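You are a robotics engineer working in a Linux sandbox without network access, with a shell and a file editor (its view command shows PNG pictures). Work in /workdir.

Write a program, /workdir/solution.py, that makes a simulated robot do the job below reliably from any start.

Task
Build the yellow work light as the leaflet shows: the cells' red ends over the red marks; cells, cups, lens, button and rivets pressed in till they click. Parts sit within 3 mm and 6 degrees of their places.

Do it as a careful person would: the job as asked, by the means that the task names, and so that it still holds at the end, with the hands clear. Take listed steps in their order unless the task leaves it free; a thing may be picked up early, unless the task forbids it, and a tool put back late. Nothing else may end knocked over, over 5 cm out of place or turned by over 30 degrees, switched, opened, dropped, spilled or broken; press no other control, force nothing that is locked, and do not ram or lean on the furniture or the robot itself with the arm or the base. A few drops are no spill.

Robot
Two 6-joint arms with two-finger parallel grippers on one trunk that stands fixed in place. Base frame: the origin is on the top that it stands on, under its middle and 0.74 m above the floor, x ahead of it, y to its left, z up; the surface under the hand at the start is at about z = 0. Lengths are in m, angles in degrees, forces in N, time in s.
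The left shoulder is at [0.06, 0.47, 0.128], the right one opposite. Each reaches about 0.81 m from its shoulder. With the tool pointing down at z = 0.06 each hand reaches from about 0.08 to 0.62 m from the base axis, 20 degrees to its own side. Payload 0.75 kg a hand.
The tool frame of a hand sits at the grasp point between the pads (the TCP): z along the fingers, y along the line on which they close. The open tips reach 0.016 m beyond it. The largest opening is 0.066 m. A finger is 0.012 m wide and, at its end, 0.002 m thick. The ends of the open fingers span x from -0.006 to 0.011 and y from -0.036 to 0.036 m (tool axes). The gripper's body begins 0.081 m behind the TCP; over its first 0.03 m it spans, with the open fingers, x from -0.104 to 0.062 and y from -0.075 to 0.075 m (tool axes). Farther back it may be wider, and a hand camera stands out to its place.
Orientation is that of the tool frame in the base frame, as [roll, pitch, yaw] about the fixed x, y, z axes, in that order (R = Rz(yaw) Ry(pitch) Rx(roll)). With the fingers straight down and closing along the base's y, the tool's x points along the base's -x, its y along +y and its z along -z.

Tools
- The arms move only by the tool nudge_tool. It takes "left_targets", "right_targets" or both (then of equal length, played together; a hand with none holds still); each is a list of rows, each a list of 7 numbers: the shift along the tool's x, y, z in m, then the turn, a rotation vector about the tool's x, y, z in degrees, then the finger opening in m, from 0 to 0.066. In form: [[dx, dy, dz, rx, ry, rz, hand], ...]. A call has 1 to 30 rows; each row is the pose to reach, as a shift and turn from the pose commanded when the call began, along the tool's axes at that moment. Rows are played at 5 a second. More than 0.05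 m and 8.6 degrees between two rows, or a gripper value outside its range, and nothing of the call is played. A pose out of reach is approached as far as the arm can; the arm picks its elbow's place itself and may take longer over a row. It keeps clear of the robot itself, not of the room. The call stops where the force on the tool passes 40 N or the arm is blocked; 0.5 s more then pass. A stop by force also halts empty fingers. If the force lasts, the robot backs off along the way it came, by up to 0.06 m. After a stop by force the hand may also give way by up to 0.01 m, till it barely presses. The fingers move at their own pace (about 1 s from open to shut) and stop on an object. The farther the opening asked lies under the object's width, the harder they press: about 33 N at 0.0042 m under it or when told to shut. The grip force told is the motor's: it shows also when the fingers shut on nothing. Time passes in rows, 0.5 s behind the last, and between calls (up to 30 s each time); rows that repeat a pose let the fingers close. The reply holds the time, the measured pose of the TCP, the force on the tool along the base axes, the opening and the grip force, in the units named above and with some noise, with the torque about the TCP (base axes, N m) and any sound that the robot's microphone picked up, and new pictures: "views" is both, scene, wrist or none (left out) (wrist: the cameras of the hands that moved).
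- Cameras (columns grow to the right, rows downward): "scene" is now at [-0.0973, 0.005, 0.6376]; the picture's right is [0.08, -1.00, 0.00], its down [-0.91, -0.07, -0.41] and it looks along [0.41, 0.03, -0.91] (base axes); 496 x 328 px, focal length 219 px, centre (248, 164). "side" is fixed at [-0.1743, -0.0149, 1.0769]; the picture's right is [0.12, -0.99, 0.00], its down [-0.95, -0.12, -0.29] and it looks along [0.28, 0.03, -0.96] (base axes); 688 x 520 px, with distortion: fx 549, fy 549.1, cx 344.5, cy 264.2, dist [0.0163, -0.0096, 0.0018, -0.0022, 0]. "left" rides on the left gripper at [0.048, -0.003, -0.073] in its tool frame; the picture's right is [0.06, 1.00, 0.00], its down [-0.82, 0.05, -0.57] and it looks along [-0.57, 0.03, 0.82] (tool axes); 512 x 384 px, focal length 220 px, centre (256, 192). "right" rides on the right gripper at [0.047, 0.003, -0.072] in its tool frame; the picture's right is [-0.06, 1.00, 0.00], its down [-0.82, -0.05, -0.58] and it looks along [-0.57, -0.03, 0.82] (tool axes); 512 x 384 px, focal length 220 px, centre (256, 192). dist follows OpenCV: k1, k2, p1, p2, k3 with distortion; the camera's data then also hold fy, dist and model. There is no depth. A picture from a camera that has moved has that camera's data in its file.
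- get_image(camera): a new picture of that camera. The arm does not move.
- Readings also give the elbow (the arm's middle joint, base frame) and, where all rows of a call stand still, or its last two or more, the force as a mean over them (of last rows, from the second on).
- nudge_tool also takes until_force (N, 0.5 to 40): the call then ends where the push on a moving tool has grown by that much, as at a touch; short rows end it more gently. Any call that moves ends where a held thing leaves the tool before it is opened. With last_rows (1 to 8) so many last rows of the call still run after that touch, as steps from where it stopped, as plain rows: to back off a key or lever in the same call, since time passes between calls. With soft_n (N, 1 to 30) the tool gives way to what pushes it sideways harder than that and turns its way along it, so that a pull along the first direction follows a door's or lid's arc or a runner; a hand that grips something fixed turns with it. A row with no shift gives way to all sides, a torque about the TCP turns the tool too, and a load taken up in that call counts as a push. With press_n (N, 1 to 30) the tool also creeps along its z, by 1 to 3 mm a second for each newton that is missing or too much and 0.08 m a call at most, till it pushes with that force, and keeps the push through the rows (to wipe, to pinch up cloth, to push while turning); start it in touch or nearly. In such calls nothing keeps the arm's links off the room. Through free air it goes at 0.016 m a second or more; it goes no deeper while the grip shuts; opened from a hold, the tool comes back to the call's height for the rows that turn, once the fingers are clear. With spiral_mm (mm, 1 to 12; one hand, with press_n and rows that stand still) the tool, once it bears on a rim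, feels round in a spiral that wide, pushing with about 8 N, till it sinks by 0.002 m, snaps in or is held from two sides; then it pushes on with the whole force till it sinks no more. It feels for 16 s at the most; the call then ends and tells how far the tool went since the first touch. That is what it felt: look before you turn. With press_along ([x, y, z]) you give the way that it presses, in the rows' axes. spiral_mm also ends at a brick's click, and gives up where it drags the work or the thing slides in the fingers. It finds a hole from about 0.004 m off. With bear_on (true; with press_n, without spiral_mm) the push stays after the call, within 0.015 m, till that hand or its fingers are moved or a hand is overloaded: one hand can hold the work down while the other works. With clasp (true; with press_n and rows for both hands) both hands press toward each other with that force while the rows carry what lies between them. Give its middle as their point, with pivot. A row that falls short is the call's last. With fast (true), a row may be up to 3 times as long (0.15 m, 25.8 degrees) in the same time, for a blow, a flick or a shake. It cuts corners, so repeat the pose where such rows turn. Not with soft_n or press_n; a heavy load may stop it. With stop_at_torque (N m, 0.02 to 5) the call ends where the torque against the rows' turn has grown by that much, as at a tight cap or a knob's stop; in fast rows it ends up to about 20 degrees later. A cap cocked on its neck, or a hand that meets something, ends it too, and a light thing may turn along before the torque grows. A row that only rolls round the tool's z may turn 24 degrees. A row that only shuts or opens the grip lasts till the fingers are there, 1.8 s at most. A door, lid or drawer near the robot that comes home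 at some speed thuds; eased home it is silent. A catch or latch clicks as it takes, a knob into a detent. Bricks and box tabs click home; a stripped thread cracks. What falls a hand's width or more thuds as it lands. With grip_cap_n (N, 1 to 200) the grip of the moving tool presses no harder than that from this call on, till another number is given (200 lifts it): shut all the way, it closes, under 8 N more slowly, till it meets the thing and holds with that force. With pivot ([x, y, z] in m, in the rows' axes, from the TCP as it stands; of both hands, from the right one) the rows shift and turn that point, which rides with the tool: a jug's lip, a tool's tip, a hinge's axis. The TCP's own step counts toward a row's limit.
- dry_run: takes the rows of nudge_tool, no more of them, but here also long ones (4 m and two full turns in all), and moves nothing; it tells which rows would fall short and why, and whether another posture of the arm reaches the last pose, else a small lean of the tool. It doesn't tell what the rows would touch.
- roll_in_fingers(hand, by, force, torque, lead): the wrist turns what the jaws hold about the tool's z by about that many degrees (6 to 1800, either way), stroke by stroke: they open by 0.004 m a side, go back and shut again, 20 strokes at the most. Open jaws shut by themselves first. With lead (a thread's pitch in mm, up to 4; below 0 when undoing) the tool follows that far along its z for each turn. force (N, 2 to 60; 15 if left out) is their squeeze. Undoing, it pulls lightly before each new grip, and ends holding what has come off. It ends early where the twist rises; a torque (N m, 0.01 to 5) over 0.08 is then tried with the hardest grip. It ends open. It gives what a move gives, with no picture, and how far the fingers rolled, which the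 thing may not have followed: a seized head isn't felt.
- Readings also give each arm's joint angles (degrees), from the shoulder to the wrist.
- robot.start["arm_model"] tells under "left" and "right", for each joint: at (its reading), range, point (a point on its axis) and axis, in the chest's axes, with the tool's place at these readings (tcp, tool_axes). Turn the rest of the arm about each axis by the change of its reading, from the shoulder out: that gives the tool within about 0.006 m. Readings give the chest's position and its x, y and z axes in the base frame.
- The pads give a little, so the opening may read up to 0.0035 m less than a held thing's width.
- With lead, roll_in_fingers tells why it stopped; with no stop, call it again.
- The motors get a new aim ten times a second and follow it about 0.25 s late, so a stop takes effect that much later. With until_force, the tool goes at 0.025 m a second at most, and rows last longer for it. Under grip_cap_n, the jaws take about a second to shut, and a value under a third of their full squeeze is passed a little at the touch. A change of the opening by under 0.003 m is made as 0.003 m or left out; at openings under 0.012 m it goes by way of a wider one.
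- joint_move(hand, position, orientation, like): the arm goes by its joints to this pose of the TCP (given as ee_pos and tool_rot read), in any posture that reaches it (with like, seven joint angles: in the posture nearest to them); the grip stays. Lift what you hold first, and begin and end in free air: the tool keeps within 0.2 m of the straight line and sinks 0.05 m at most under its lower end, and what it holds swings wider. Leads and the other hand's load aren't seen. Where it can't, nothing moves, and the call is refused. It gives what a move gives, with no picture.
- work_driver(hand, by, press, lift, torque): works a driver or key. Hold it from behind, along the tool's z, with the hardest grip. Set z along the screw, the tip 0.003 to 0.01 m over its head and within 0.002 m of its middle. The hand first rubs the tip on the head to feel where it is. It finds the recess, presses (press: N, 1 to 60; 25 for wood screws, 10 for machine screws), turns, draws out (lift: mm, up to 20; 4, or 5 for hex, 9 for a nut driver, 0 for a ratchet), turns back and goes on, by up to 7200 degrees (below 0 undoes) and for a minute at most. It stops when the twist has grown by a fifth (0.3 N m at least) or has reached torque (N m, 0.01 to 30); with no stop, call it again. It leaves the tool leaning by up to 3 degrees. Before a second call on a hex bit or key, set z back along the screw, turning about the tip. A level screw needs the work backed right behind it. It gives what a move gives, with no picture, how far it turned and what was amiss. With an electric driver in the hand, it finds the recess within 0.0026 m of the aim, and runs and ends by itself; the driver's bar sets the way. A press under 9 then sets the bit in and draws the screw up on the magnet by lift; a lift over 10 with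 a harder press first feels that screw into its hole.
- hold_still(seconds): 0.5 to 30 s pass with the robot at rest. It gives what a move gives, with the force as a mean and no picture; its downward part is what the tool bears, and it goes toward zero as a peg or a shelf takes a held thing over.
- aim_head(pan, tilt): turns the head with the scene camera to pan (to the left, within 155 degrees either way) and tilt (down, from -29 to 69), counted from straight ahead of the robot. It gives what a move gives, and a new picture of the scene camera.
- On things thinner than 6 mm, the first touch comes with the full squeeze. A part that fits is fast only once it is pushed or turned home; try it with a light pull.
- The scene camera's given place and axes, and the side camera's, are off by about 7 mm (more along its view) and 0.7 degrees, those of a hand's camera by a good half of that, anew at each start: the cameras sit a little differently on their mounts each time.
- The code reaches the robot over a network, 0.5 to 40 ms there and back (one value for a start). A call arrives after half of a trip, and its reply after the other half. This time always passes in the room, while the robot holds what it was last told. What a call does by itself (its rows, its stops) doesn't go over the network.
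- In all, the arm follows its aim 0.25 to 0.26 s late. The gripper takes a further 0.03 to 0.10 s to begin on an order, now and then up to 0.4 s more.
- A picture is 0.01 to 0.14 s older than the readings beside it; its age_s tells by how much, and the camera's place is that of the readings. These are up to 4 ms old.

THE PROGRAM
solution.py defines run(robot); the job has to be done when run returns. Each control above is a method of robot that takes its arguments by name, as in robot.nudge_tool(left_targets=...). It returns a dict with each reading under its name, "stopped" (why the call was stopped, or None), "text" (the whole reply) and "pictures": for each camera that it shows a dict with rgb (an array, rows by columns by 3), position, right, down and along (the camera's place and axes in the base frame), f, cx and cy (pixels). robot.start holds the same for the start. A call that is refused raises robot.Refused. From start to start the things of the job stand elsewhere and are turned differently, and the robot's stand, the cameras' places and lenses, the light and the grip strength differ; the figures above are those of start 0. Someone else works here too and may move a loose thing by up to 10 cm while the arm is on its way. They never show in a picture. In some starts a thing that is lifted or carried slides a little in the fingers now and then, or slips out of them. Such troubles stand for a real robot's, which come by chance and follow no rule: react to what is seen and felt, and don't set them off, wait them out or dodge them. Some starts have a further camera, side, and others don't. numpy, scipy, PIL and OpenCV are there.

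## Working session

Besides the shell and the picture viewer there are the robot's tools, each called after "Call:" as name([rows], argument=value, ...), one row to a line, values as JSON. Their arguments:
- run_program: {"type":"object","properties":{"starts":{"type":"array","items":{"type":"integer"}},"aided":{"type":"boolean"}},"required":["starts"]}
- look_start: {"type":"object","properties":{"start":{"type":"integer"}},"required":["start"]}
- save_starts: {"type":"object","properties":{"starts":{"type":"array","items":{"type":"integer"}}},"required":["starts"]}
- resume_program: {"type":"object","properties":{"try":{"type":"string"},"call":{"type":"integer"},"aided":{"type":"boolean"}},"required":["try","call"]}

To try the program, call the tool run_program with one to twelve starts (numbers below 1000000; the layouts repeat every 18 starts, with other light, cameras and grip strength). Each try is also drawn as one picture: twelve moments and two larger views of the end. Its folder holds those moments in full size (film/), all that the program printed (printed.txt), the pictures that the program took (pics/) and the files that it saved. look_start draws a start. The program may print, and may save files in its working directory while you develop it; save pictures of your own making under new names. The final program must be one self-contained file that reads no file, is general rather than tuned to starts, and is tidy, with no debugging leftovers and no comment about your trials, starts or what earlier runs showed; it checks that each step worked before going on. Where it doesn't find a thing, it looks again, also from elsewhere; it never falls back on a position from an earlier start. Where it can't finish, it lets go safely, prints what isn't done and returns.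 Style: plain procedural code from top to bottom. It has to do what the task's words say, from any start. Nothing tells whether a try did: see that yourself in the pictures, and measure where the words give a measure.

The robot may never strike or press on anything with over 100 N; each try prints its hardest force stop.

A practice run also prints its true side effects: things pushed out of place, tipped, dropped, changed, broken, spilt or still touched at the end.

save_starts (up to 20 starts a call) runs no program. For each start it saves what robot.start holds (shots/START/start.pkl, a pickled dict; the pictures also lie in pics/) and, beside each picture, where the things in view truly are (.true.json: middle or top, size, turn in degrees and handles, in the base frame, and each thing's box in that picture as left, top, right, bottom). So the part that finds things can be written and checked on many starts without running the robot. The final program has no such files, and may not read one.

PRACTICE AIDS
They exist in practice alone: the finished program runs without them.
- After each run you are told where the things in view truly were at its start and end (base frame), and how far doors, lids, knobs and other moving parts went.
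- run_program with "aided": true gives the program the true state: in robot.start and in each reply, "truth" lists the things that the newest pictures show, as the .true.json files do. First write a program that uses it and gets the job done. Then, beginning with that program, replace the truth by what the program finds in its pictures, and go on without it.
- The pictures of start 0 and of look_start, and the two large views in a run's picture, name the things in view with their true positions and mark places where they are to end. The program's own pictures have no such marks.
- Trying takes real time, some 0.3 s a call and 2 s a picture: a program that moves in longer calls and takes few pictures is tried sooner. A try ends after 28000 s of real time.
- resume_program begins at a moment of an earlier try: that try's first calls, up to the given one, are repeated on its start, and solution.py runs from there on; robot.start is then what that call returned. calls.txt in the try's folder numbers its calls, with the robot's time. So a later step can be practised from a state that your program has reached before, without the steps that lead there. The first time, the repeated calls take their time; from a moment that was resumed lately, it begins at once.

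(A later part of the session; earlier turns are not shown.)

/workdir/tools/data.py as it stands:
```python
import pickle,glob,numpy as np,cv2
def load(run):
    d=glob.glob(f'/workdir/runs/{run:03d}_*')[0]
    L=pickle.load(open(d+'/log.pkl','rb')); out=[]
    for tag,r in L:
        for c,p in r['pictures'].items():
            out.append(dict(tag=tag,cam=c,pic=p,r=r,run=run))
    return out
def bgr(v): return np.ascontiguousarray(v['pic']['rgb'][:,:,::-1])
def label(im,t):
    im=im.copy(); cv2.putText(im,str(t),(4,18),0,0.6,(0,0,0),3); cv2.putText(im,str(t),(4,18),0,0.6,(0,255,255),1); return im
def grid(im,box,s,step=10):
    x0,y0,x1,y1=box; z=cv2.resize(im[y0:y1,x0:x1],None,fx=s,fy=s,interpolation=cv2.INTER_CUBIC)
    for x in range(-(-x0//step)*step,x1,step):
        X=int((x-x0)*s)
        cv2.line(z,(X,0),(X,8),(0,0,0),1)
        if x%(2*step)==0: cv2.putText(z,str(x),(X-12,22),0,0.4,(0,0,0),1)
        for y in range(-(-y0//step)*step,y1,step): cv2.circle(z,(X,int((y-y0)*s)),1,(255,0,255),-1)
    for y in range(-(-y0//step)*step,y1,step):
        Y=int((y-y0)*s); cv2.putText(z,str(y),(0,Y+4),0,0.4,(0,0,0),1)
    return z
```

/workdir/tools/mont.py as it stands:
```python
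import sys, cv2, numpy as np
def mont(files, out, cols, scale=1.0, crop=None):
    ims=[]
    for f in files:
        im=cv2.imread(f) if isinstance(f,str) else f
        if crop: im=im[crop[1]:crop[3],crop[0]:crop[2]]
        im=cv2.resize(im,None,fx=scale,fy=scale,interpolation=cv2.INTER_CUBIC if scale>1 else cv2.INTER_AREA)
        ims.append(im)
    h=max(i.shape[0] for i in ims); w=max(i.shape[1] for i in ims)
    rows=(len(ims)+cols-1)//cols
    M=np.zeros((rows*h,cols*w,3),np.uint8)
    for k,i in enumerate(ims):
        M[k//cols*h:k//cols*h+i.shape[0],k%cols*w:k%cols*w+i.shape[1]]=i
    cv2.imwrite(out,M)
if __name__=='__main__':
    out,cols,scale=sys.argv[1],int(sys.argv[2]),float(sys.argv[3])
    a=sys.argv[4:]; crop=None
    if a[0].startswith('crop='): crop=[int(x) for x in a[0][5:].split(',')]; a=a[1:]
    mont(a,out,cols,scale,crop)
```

View /workdir/v/a.png

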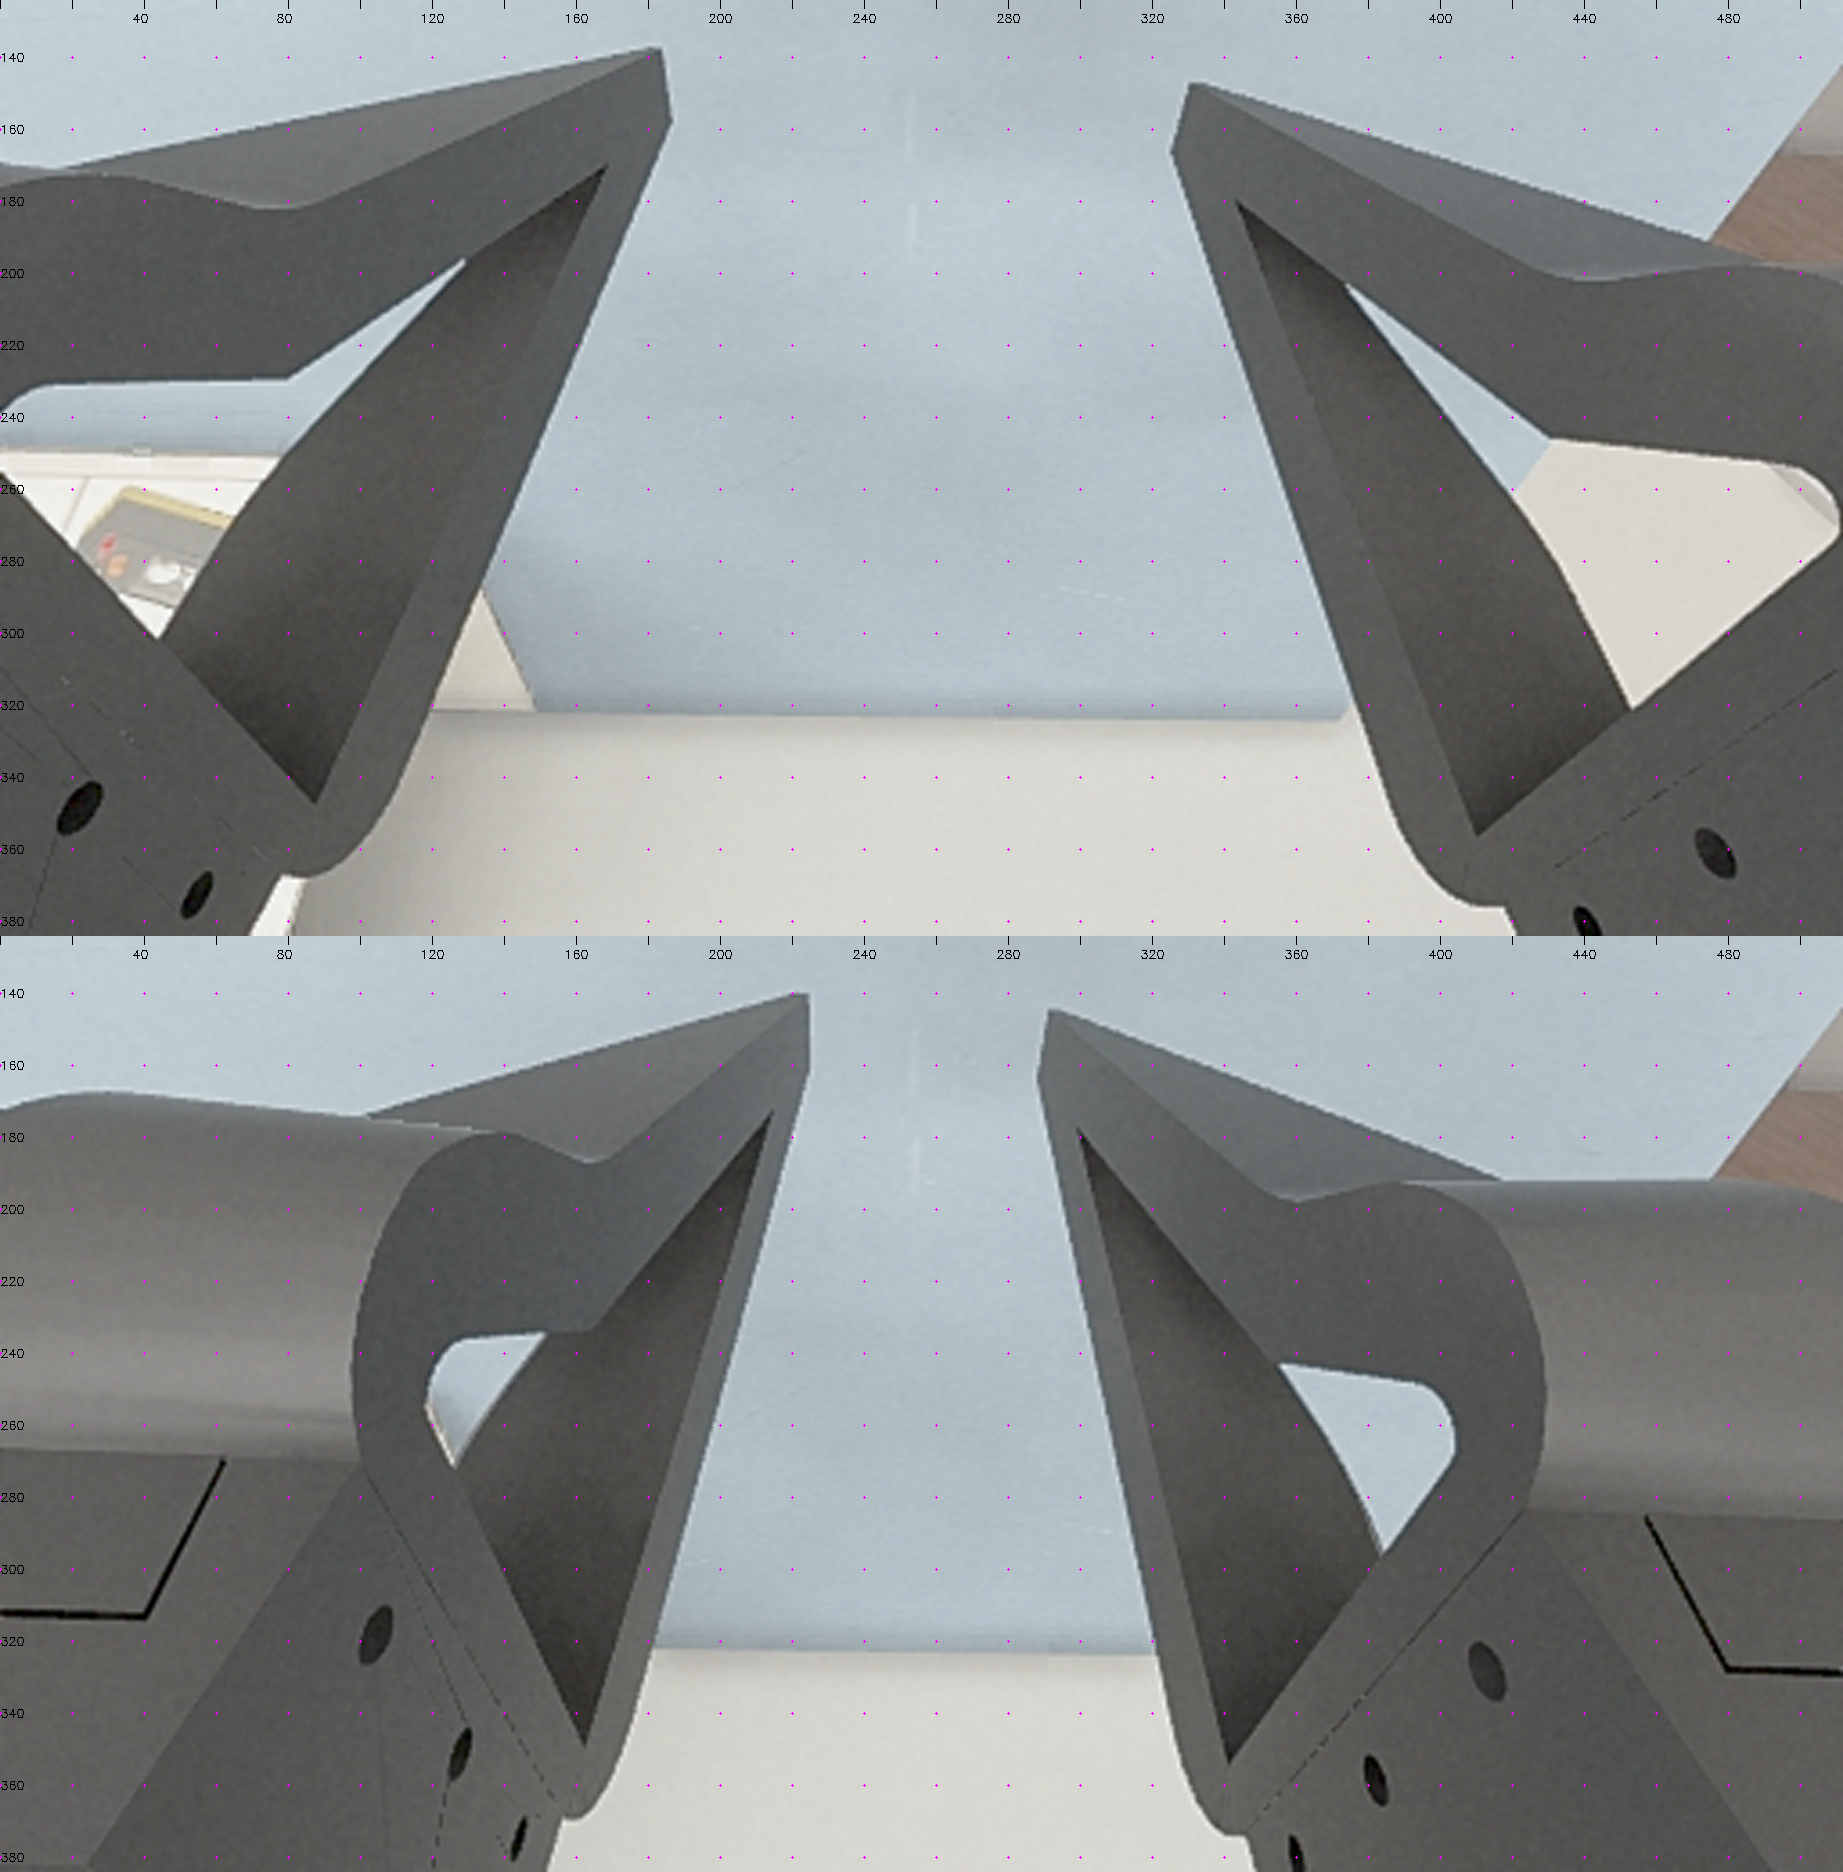

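```bash
cd /workdir; cat > /tmp/f.py <<'E'
import sys; sys.path.insert(0,'tools')
import numpy as np; from scipy.optimize import least_squares
from scipy.spatial.transform import Rotation as Rot
np.set_printoptions(precision=2,suppress=True,linewidth=200)
P={(66,0):"A- 661 48;A+ 1190 83;B- 672 121;B+ 1171 152;ap- 607 166;ap+ 1236 201;far- 316 803;far+ 1477 836;kn- 289 378;kn+ 1550 437;val- 283 208;val+ 1590 280;s1- 80 808;s1+ 1715 853;s2- 198 895;end- 300 877;end+ 1495 907",
(30,936):"A- 808 994;A+ 1049 1009;B- 809 1070;B+ 1038 1078;ap- 773 1110;ap+ 1077 1127;far- 585 1745;far+ 1229 1763;kn- 594 1330;val- 594 1162;val+ 1297 1201;s1- 376 1635;s1+ 1487 1671;s2- 460 1754;s2+ 1376 1780;end- 573 1818;end+ 1238 1836;bump- 500 1132;bump+ 1410 1182;base- 360 1463;base+ 1527 1510"}
obs=[]
for (op,o),s in P.items():
    for e in s.split(';'):
        n,X,Y=e.split(); obs.append((op,n[:-1],1 if n[-1]=='+' else -1,int(X)/3.6,124+(int(Y)-o)/3.6))
names=sorted(set(o[1] for o in obs))
r=np.array([0.0595,0.9982,0]); a=np.array([-0.574,0.0343,0.818]); R0=np.array([r,np.cross(a,r),a]).T
def res(x):
    X=dict(zip(names,x[:-3].reshape(-1,3))); R=Rot.from_rotvec([x[-3],0,x[-2]],degrees=True).as_matrix()@R0; c=np.array([47.5,-3+x[-1],-72.5]); out=[]
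    for op,n,s,u,v in obs:
        q=R.T@((X[n]+[0,op/2,0])*[1,s,1]-c); out+=[256+219.8*q[0]/q[2]-u,192+219.8*q[1]/q[2]-v]
    return np.array(out+[X['bump'][1]-2,X['base'][1]-2.5])
S=least_squares(res,np.zeros(3*len(names)+3)); print(np.sqrt(np.mean(S.fun**2)),S.x[-3:])
for n,p in zip(names,S.x[:-3].reshape(-1,3)): print(n,p)
E
python3 /tmp/f.py
```

```text
4.4463458989804145 [0.21 0.61 0.4 ]
A [ 8.89  0.21 21.68]
B [-1.61  0.43 22.54]
ap [2.47 2.06 3.65]
base [ 22.19   6.04 -55.52]
bump [ 29.52   3.92 -45.06]
end [-19.79   7.84 -53.66]
far [-17.6    7.82 -50.16]
kn [ 11.12   6.12 -38.16]
s1 [-11.77  21.88 -49.55]
s2 [-22.77  18.51 -50.82]
val [ 20.72   5.73 -34.26]
```

```bash
cd /workdir; cat >> /tmp/f.py <<'E'
for o,r in zip(obs,S.fun[:-2].reshape(-1,2)): print(o[:3],r,end='; ')
E
python3 /tmp/f.py | tail -1
```

```text
(66, 'A', -1) [0.67 1.34]; (66, 'A', 1) [ 0.56 -1.34]; (66, 'B', -1) [0.68 1.37]; (66, 'B', 1) [ 0.5  -0.93]; (66, 'ap', -1) [0.95 0.88]; (66, 'ap', 1) [ 0.68 -1.14]; (66, 'far', -1) [2.35 0.58]; (66, 'far', 1) [ 1.63 -0.93]; (66, 'kn', -1) [1.31 1.61]; (66, 'kn', 1) [ 1.22 -1.83]; (66, 'val', -1) [-1.63  2.4 ]; (66, 'val', 1) [-0.87 -2.25]; (66, 's1', -1) [ -1.14 -15.46]; (66, 's1', 1) [  0.72 -16.45]; (66, 's2', -1) [ -0.81 -14.82]; (66, 'end', -1) [1.21 0.48]; (66, 'end', 1) [ 0.75 -0.74]; (30, 'A', -1) [0.12 0.5 ]; (30, 'A', 1) [ 0.42 -0.45]; (30, 'B', -1) [ 0.32 -0.53]; (30, 'B', 1) [0.6  0.17]; (30, 'ap', -1) [0.29 0.66]; (30, 'ap', 1) [ 0.73 -0.31]; (30, 'far', -1) [0.64 0.65]; (30, 'far', 1) [ 1.6  -0.07]; (30, 'kn', -1) [-0.32  0.24]; (30, 'val', -1) [-0.73  1.08]; (30, 'val', 1) [-1.33 -1.54]; (30, 's1', -1) [-5.23 16.79]; (30, 's1', 1) [-7.5  14.52]; (30, 's2', -1) [-3.04  8.15]; (30, 's2', 1) [-4.42  6.64]; (30, 'end', -1) [0.62 0.71];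 (30, 'end', 1) [ 1.24 -0.32]; (30, 'bump', -1) [1.09 1.54]; (30, 'bump', 1) [ 0.99 -1.49]; (30, 'base', -1) [1.97 1.33]; (30, 'base', 1) [ 1.73 -1.23]; 
```

```bash
cd /workdir; sed -i "s/n,X,Y=e.split(); obs.append/n,X,Y=e.split()\n        if n[0]!='s': obs.append/; s/X\['bump'\]\[1\]-2,X\['base'\]\[1\]-2.5/0.3*(X['bump'][1]-X['base'][1]+0.5),0/" /tmp/f.py; python3 /tmp/f.py
```

```text
0.4230702150589412 [ 0.06 -0.3  -0.51]
A [ 8.88  0.25 21.79]
B [-1.36  0.33 22.11]
ap [2.55 2.05 3.58]
base [ 17.78   9.79 -52.54]
bump [ 25.84   7.88 -39.39]
end [-18.9    7.44 -53.9 ]
far [-16.89   7.5  -50.39]
kn [ 10.91   6.37 -38.03]
val [ 20.66   5.88 -34.12]
(66, 'A', -1) [0.61 0.32]; (66, 'A', 1) [ 0.35 -0.32]; (66, 'B', -1) [0.22 0.45]; (66, 'B', 1) [ 0.1  -0.04]; (66, 'ap', -1) [ 0.63 -0.21]; (66, 'ap', 1) [ 0.29 -0.07]; (66, 'far', -1) [ 0.17 -0.04]; (66, 'far', 1) [ 0.07 -0.44]; (66, 'kn', -1) [0.81 0.29]; (66, 'kn', 1) [0.66 0.06]; (66, 'val', -1) [-1.26  0.32]; (66, 'val', 1) [-1.02 -0.17]; (66, 'end', -1) [-1.23 -0.01]; (66, 'end', 1) [-0.88 -0.42]; (30, 'A', -1) [0.18 0.04]; (30, 'A', 1) [0.51 0.04]; (30, 'B', -1) [ 0.2  -0.93]; (30, 'B', 1) [0.27 0.58]; (30, 'ap', -1) [0.27 0.16]; (30, 'ap', 1) [0.63 0.23]; (30, 'far', -1) [0.12 0.32]; (30, 'far', 1) [0.25 0.19]; (30, 'kn', -1) [-0.22 -0.29]; (30, 'val', -1) [0.41 0.05]; (30, 'val', 1) [ 0.1  -0.31]; (30, 'end', -1) [0.11 0.44]; (30, 'end', 1) [-0.33 -0.16]; (30, 'bump', -1) [-0.08  0.01]; (30, 'bump', 1) [-0.07 -0.02]; (30, 'base', -1) [0.07 0.11]; (30, 'base', 1) [ 0.07 -0.1 ]; 
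```

```bash
cd /workdir; python3 tools/mont.py v/a.png 4 0.95 $(for i in 1 3 5 7 9 11 13 15; do echo shots/$i/pics/000_left.png shots/$i/pics/000_right.png; done)
```

```text
(no output)
```

View /workdir/v/a.png

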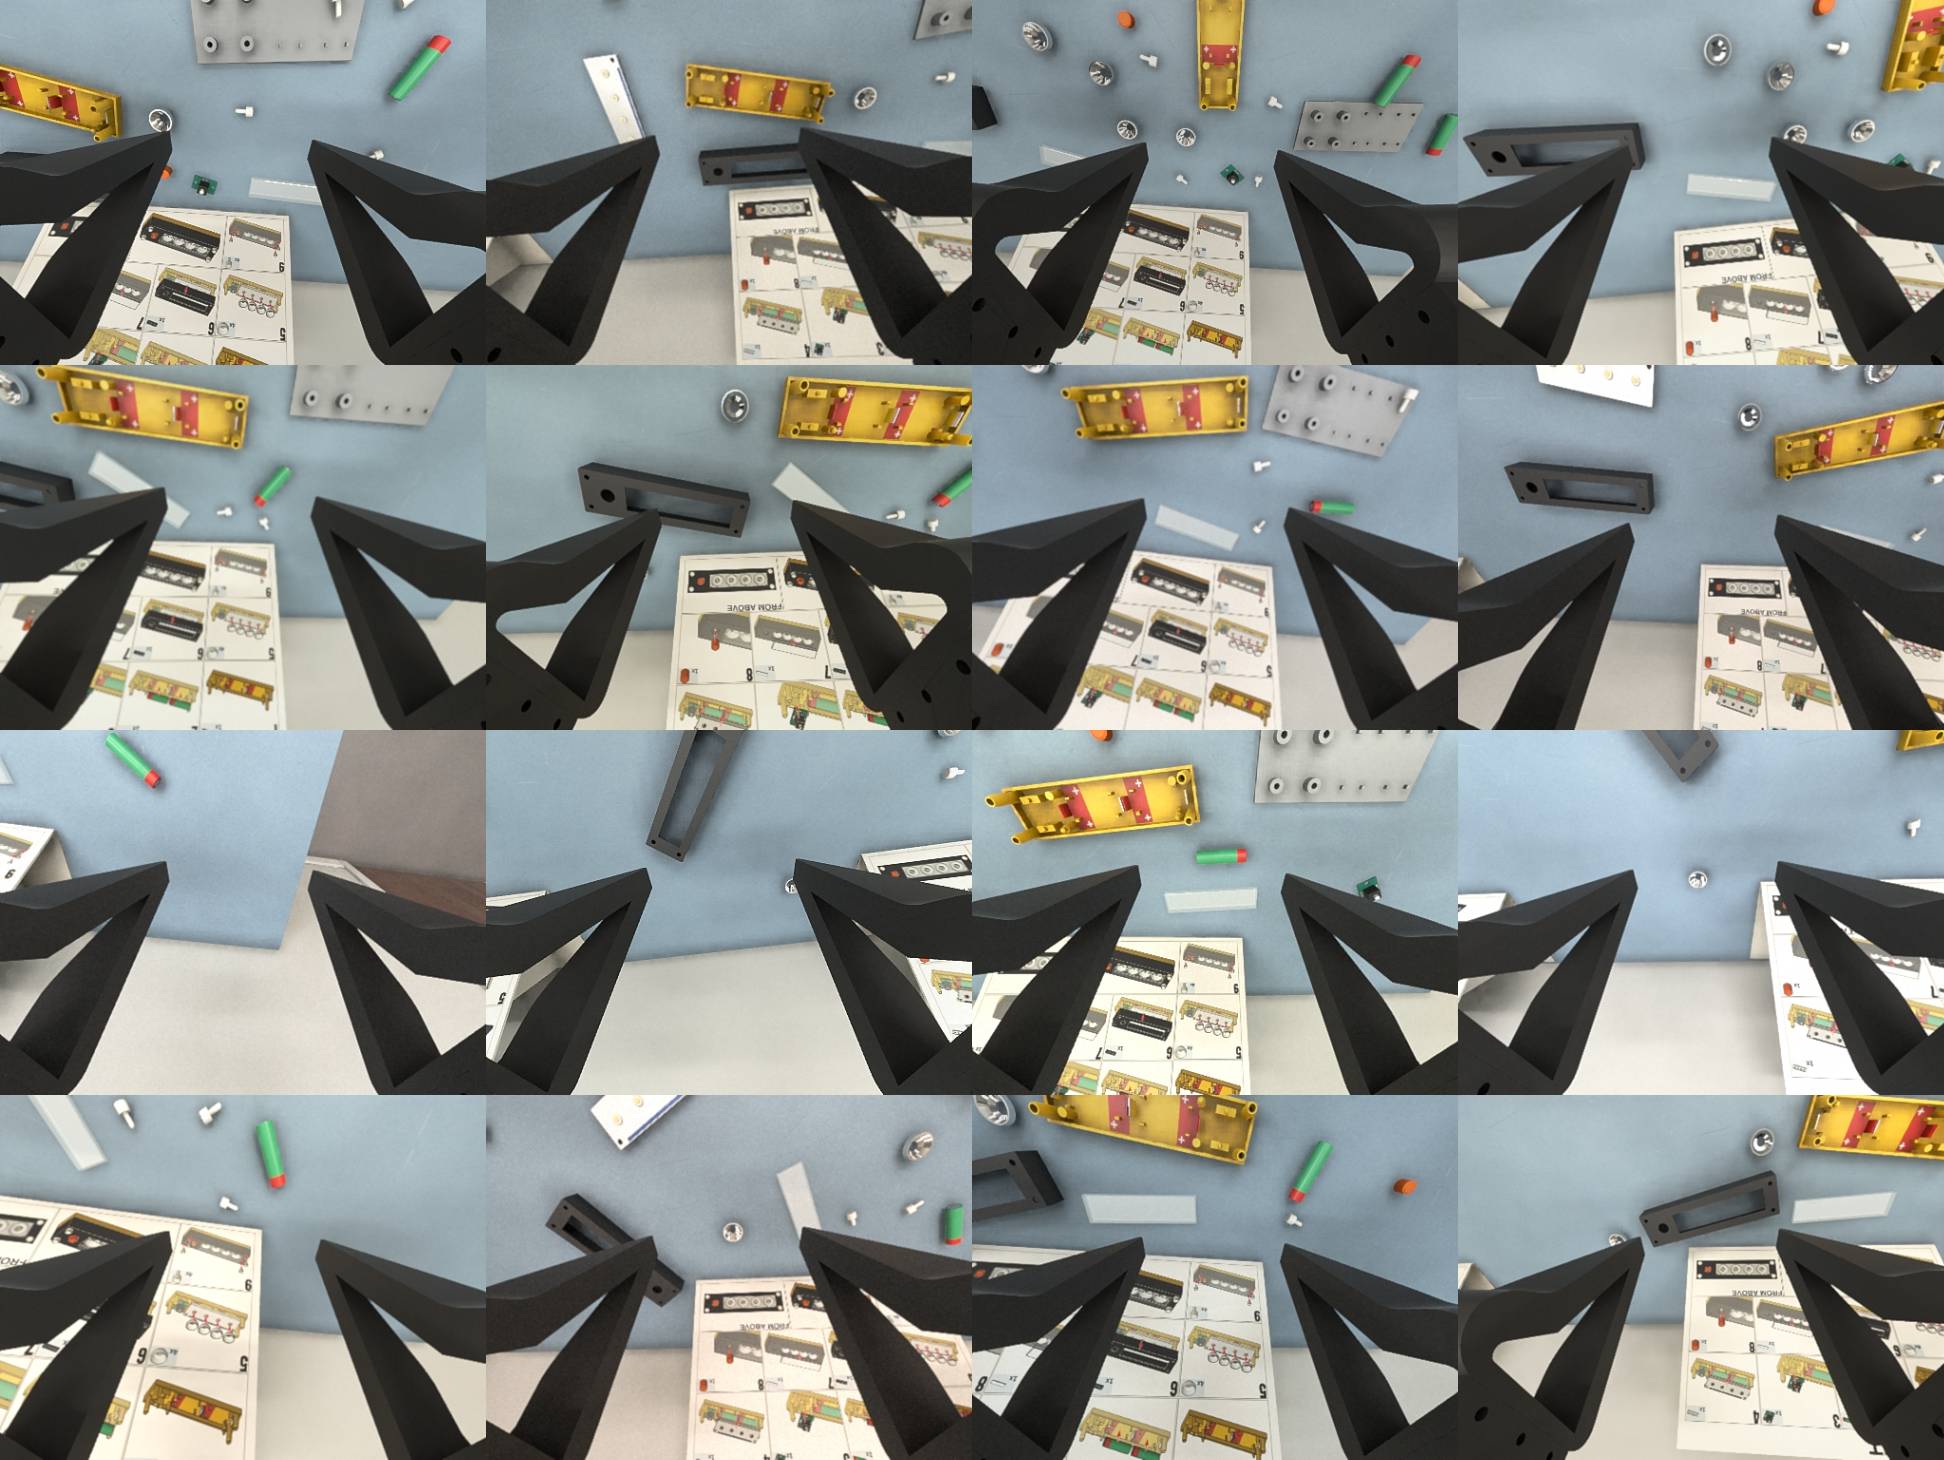

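```bash
cd /workdir; python3 - <<'E'
import sys,pickle; sys.path.insert(0,'tools')
from data import *; from mont import mont
V=load(5)
def g(im): return (255*(im/255.)**0.7).astype(np.uint8)
mont([grid(g(bgr(V[i])),(190,85,330,205),4.6) for i in (33,34,35)]+[grid(g(bgr(V[36])),(190,85,330,205),4.6),grid(bgr(V[37]),(190,20,330,140),4.6),grid(bgr(V[39]),(70,90,210,210),4.6)],'v/a.png',3,1)
mont([label(bgr(V[i]),i) for i in (37,38,39,40,41,26)],'v/b.png',3,1.25)
E
```

```text
(no output)
```

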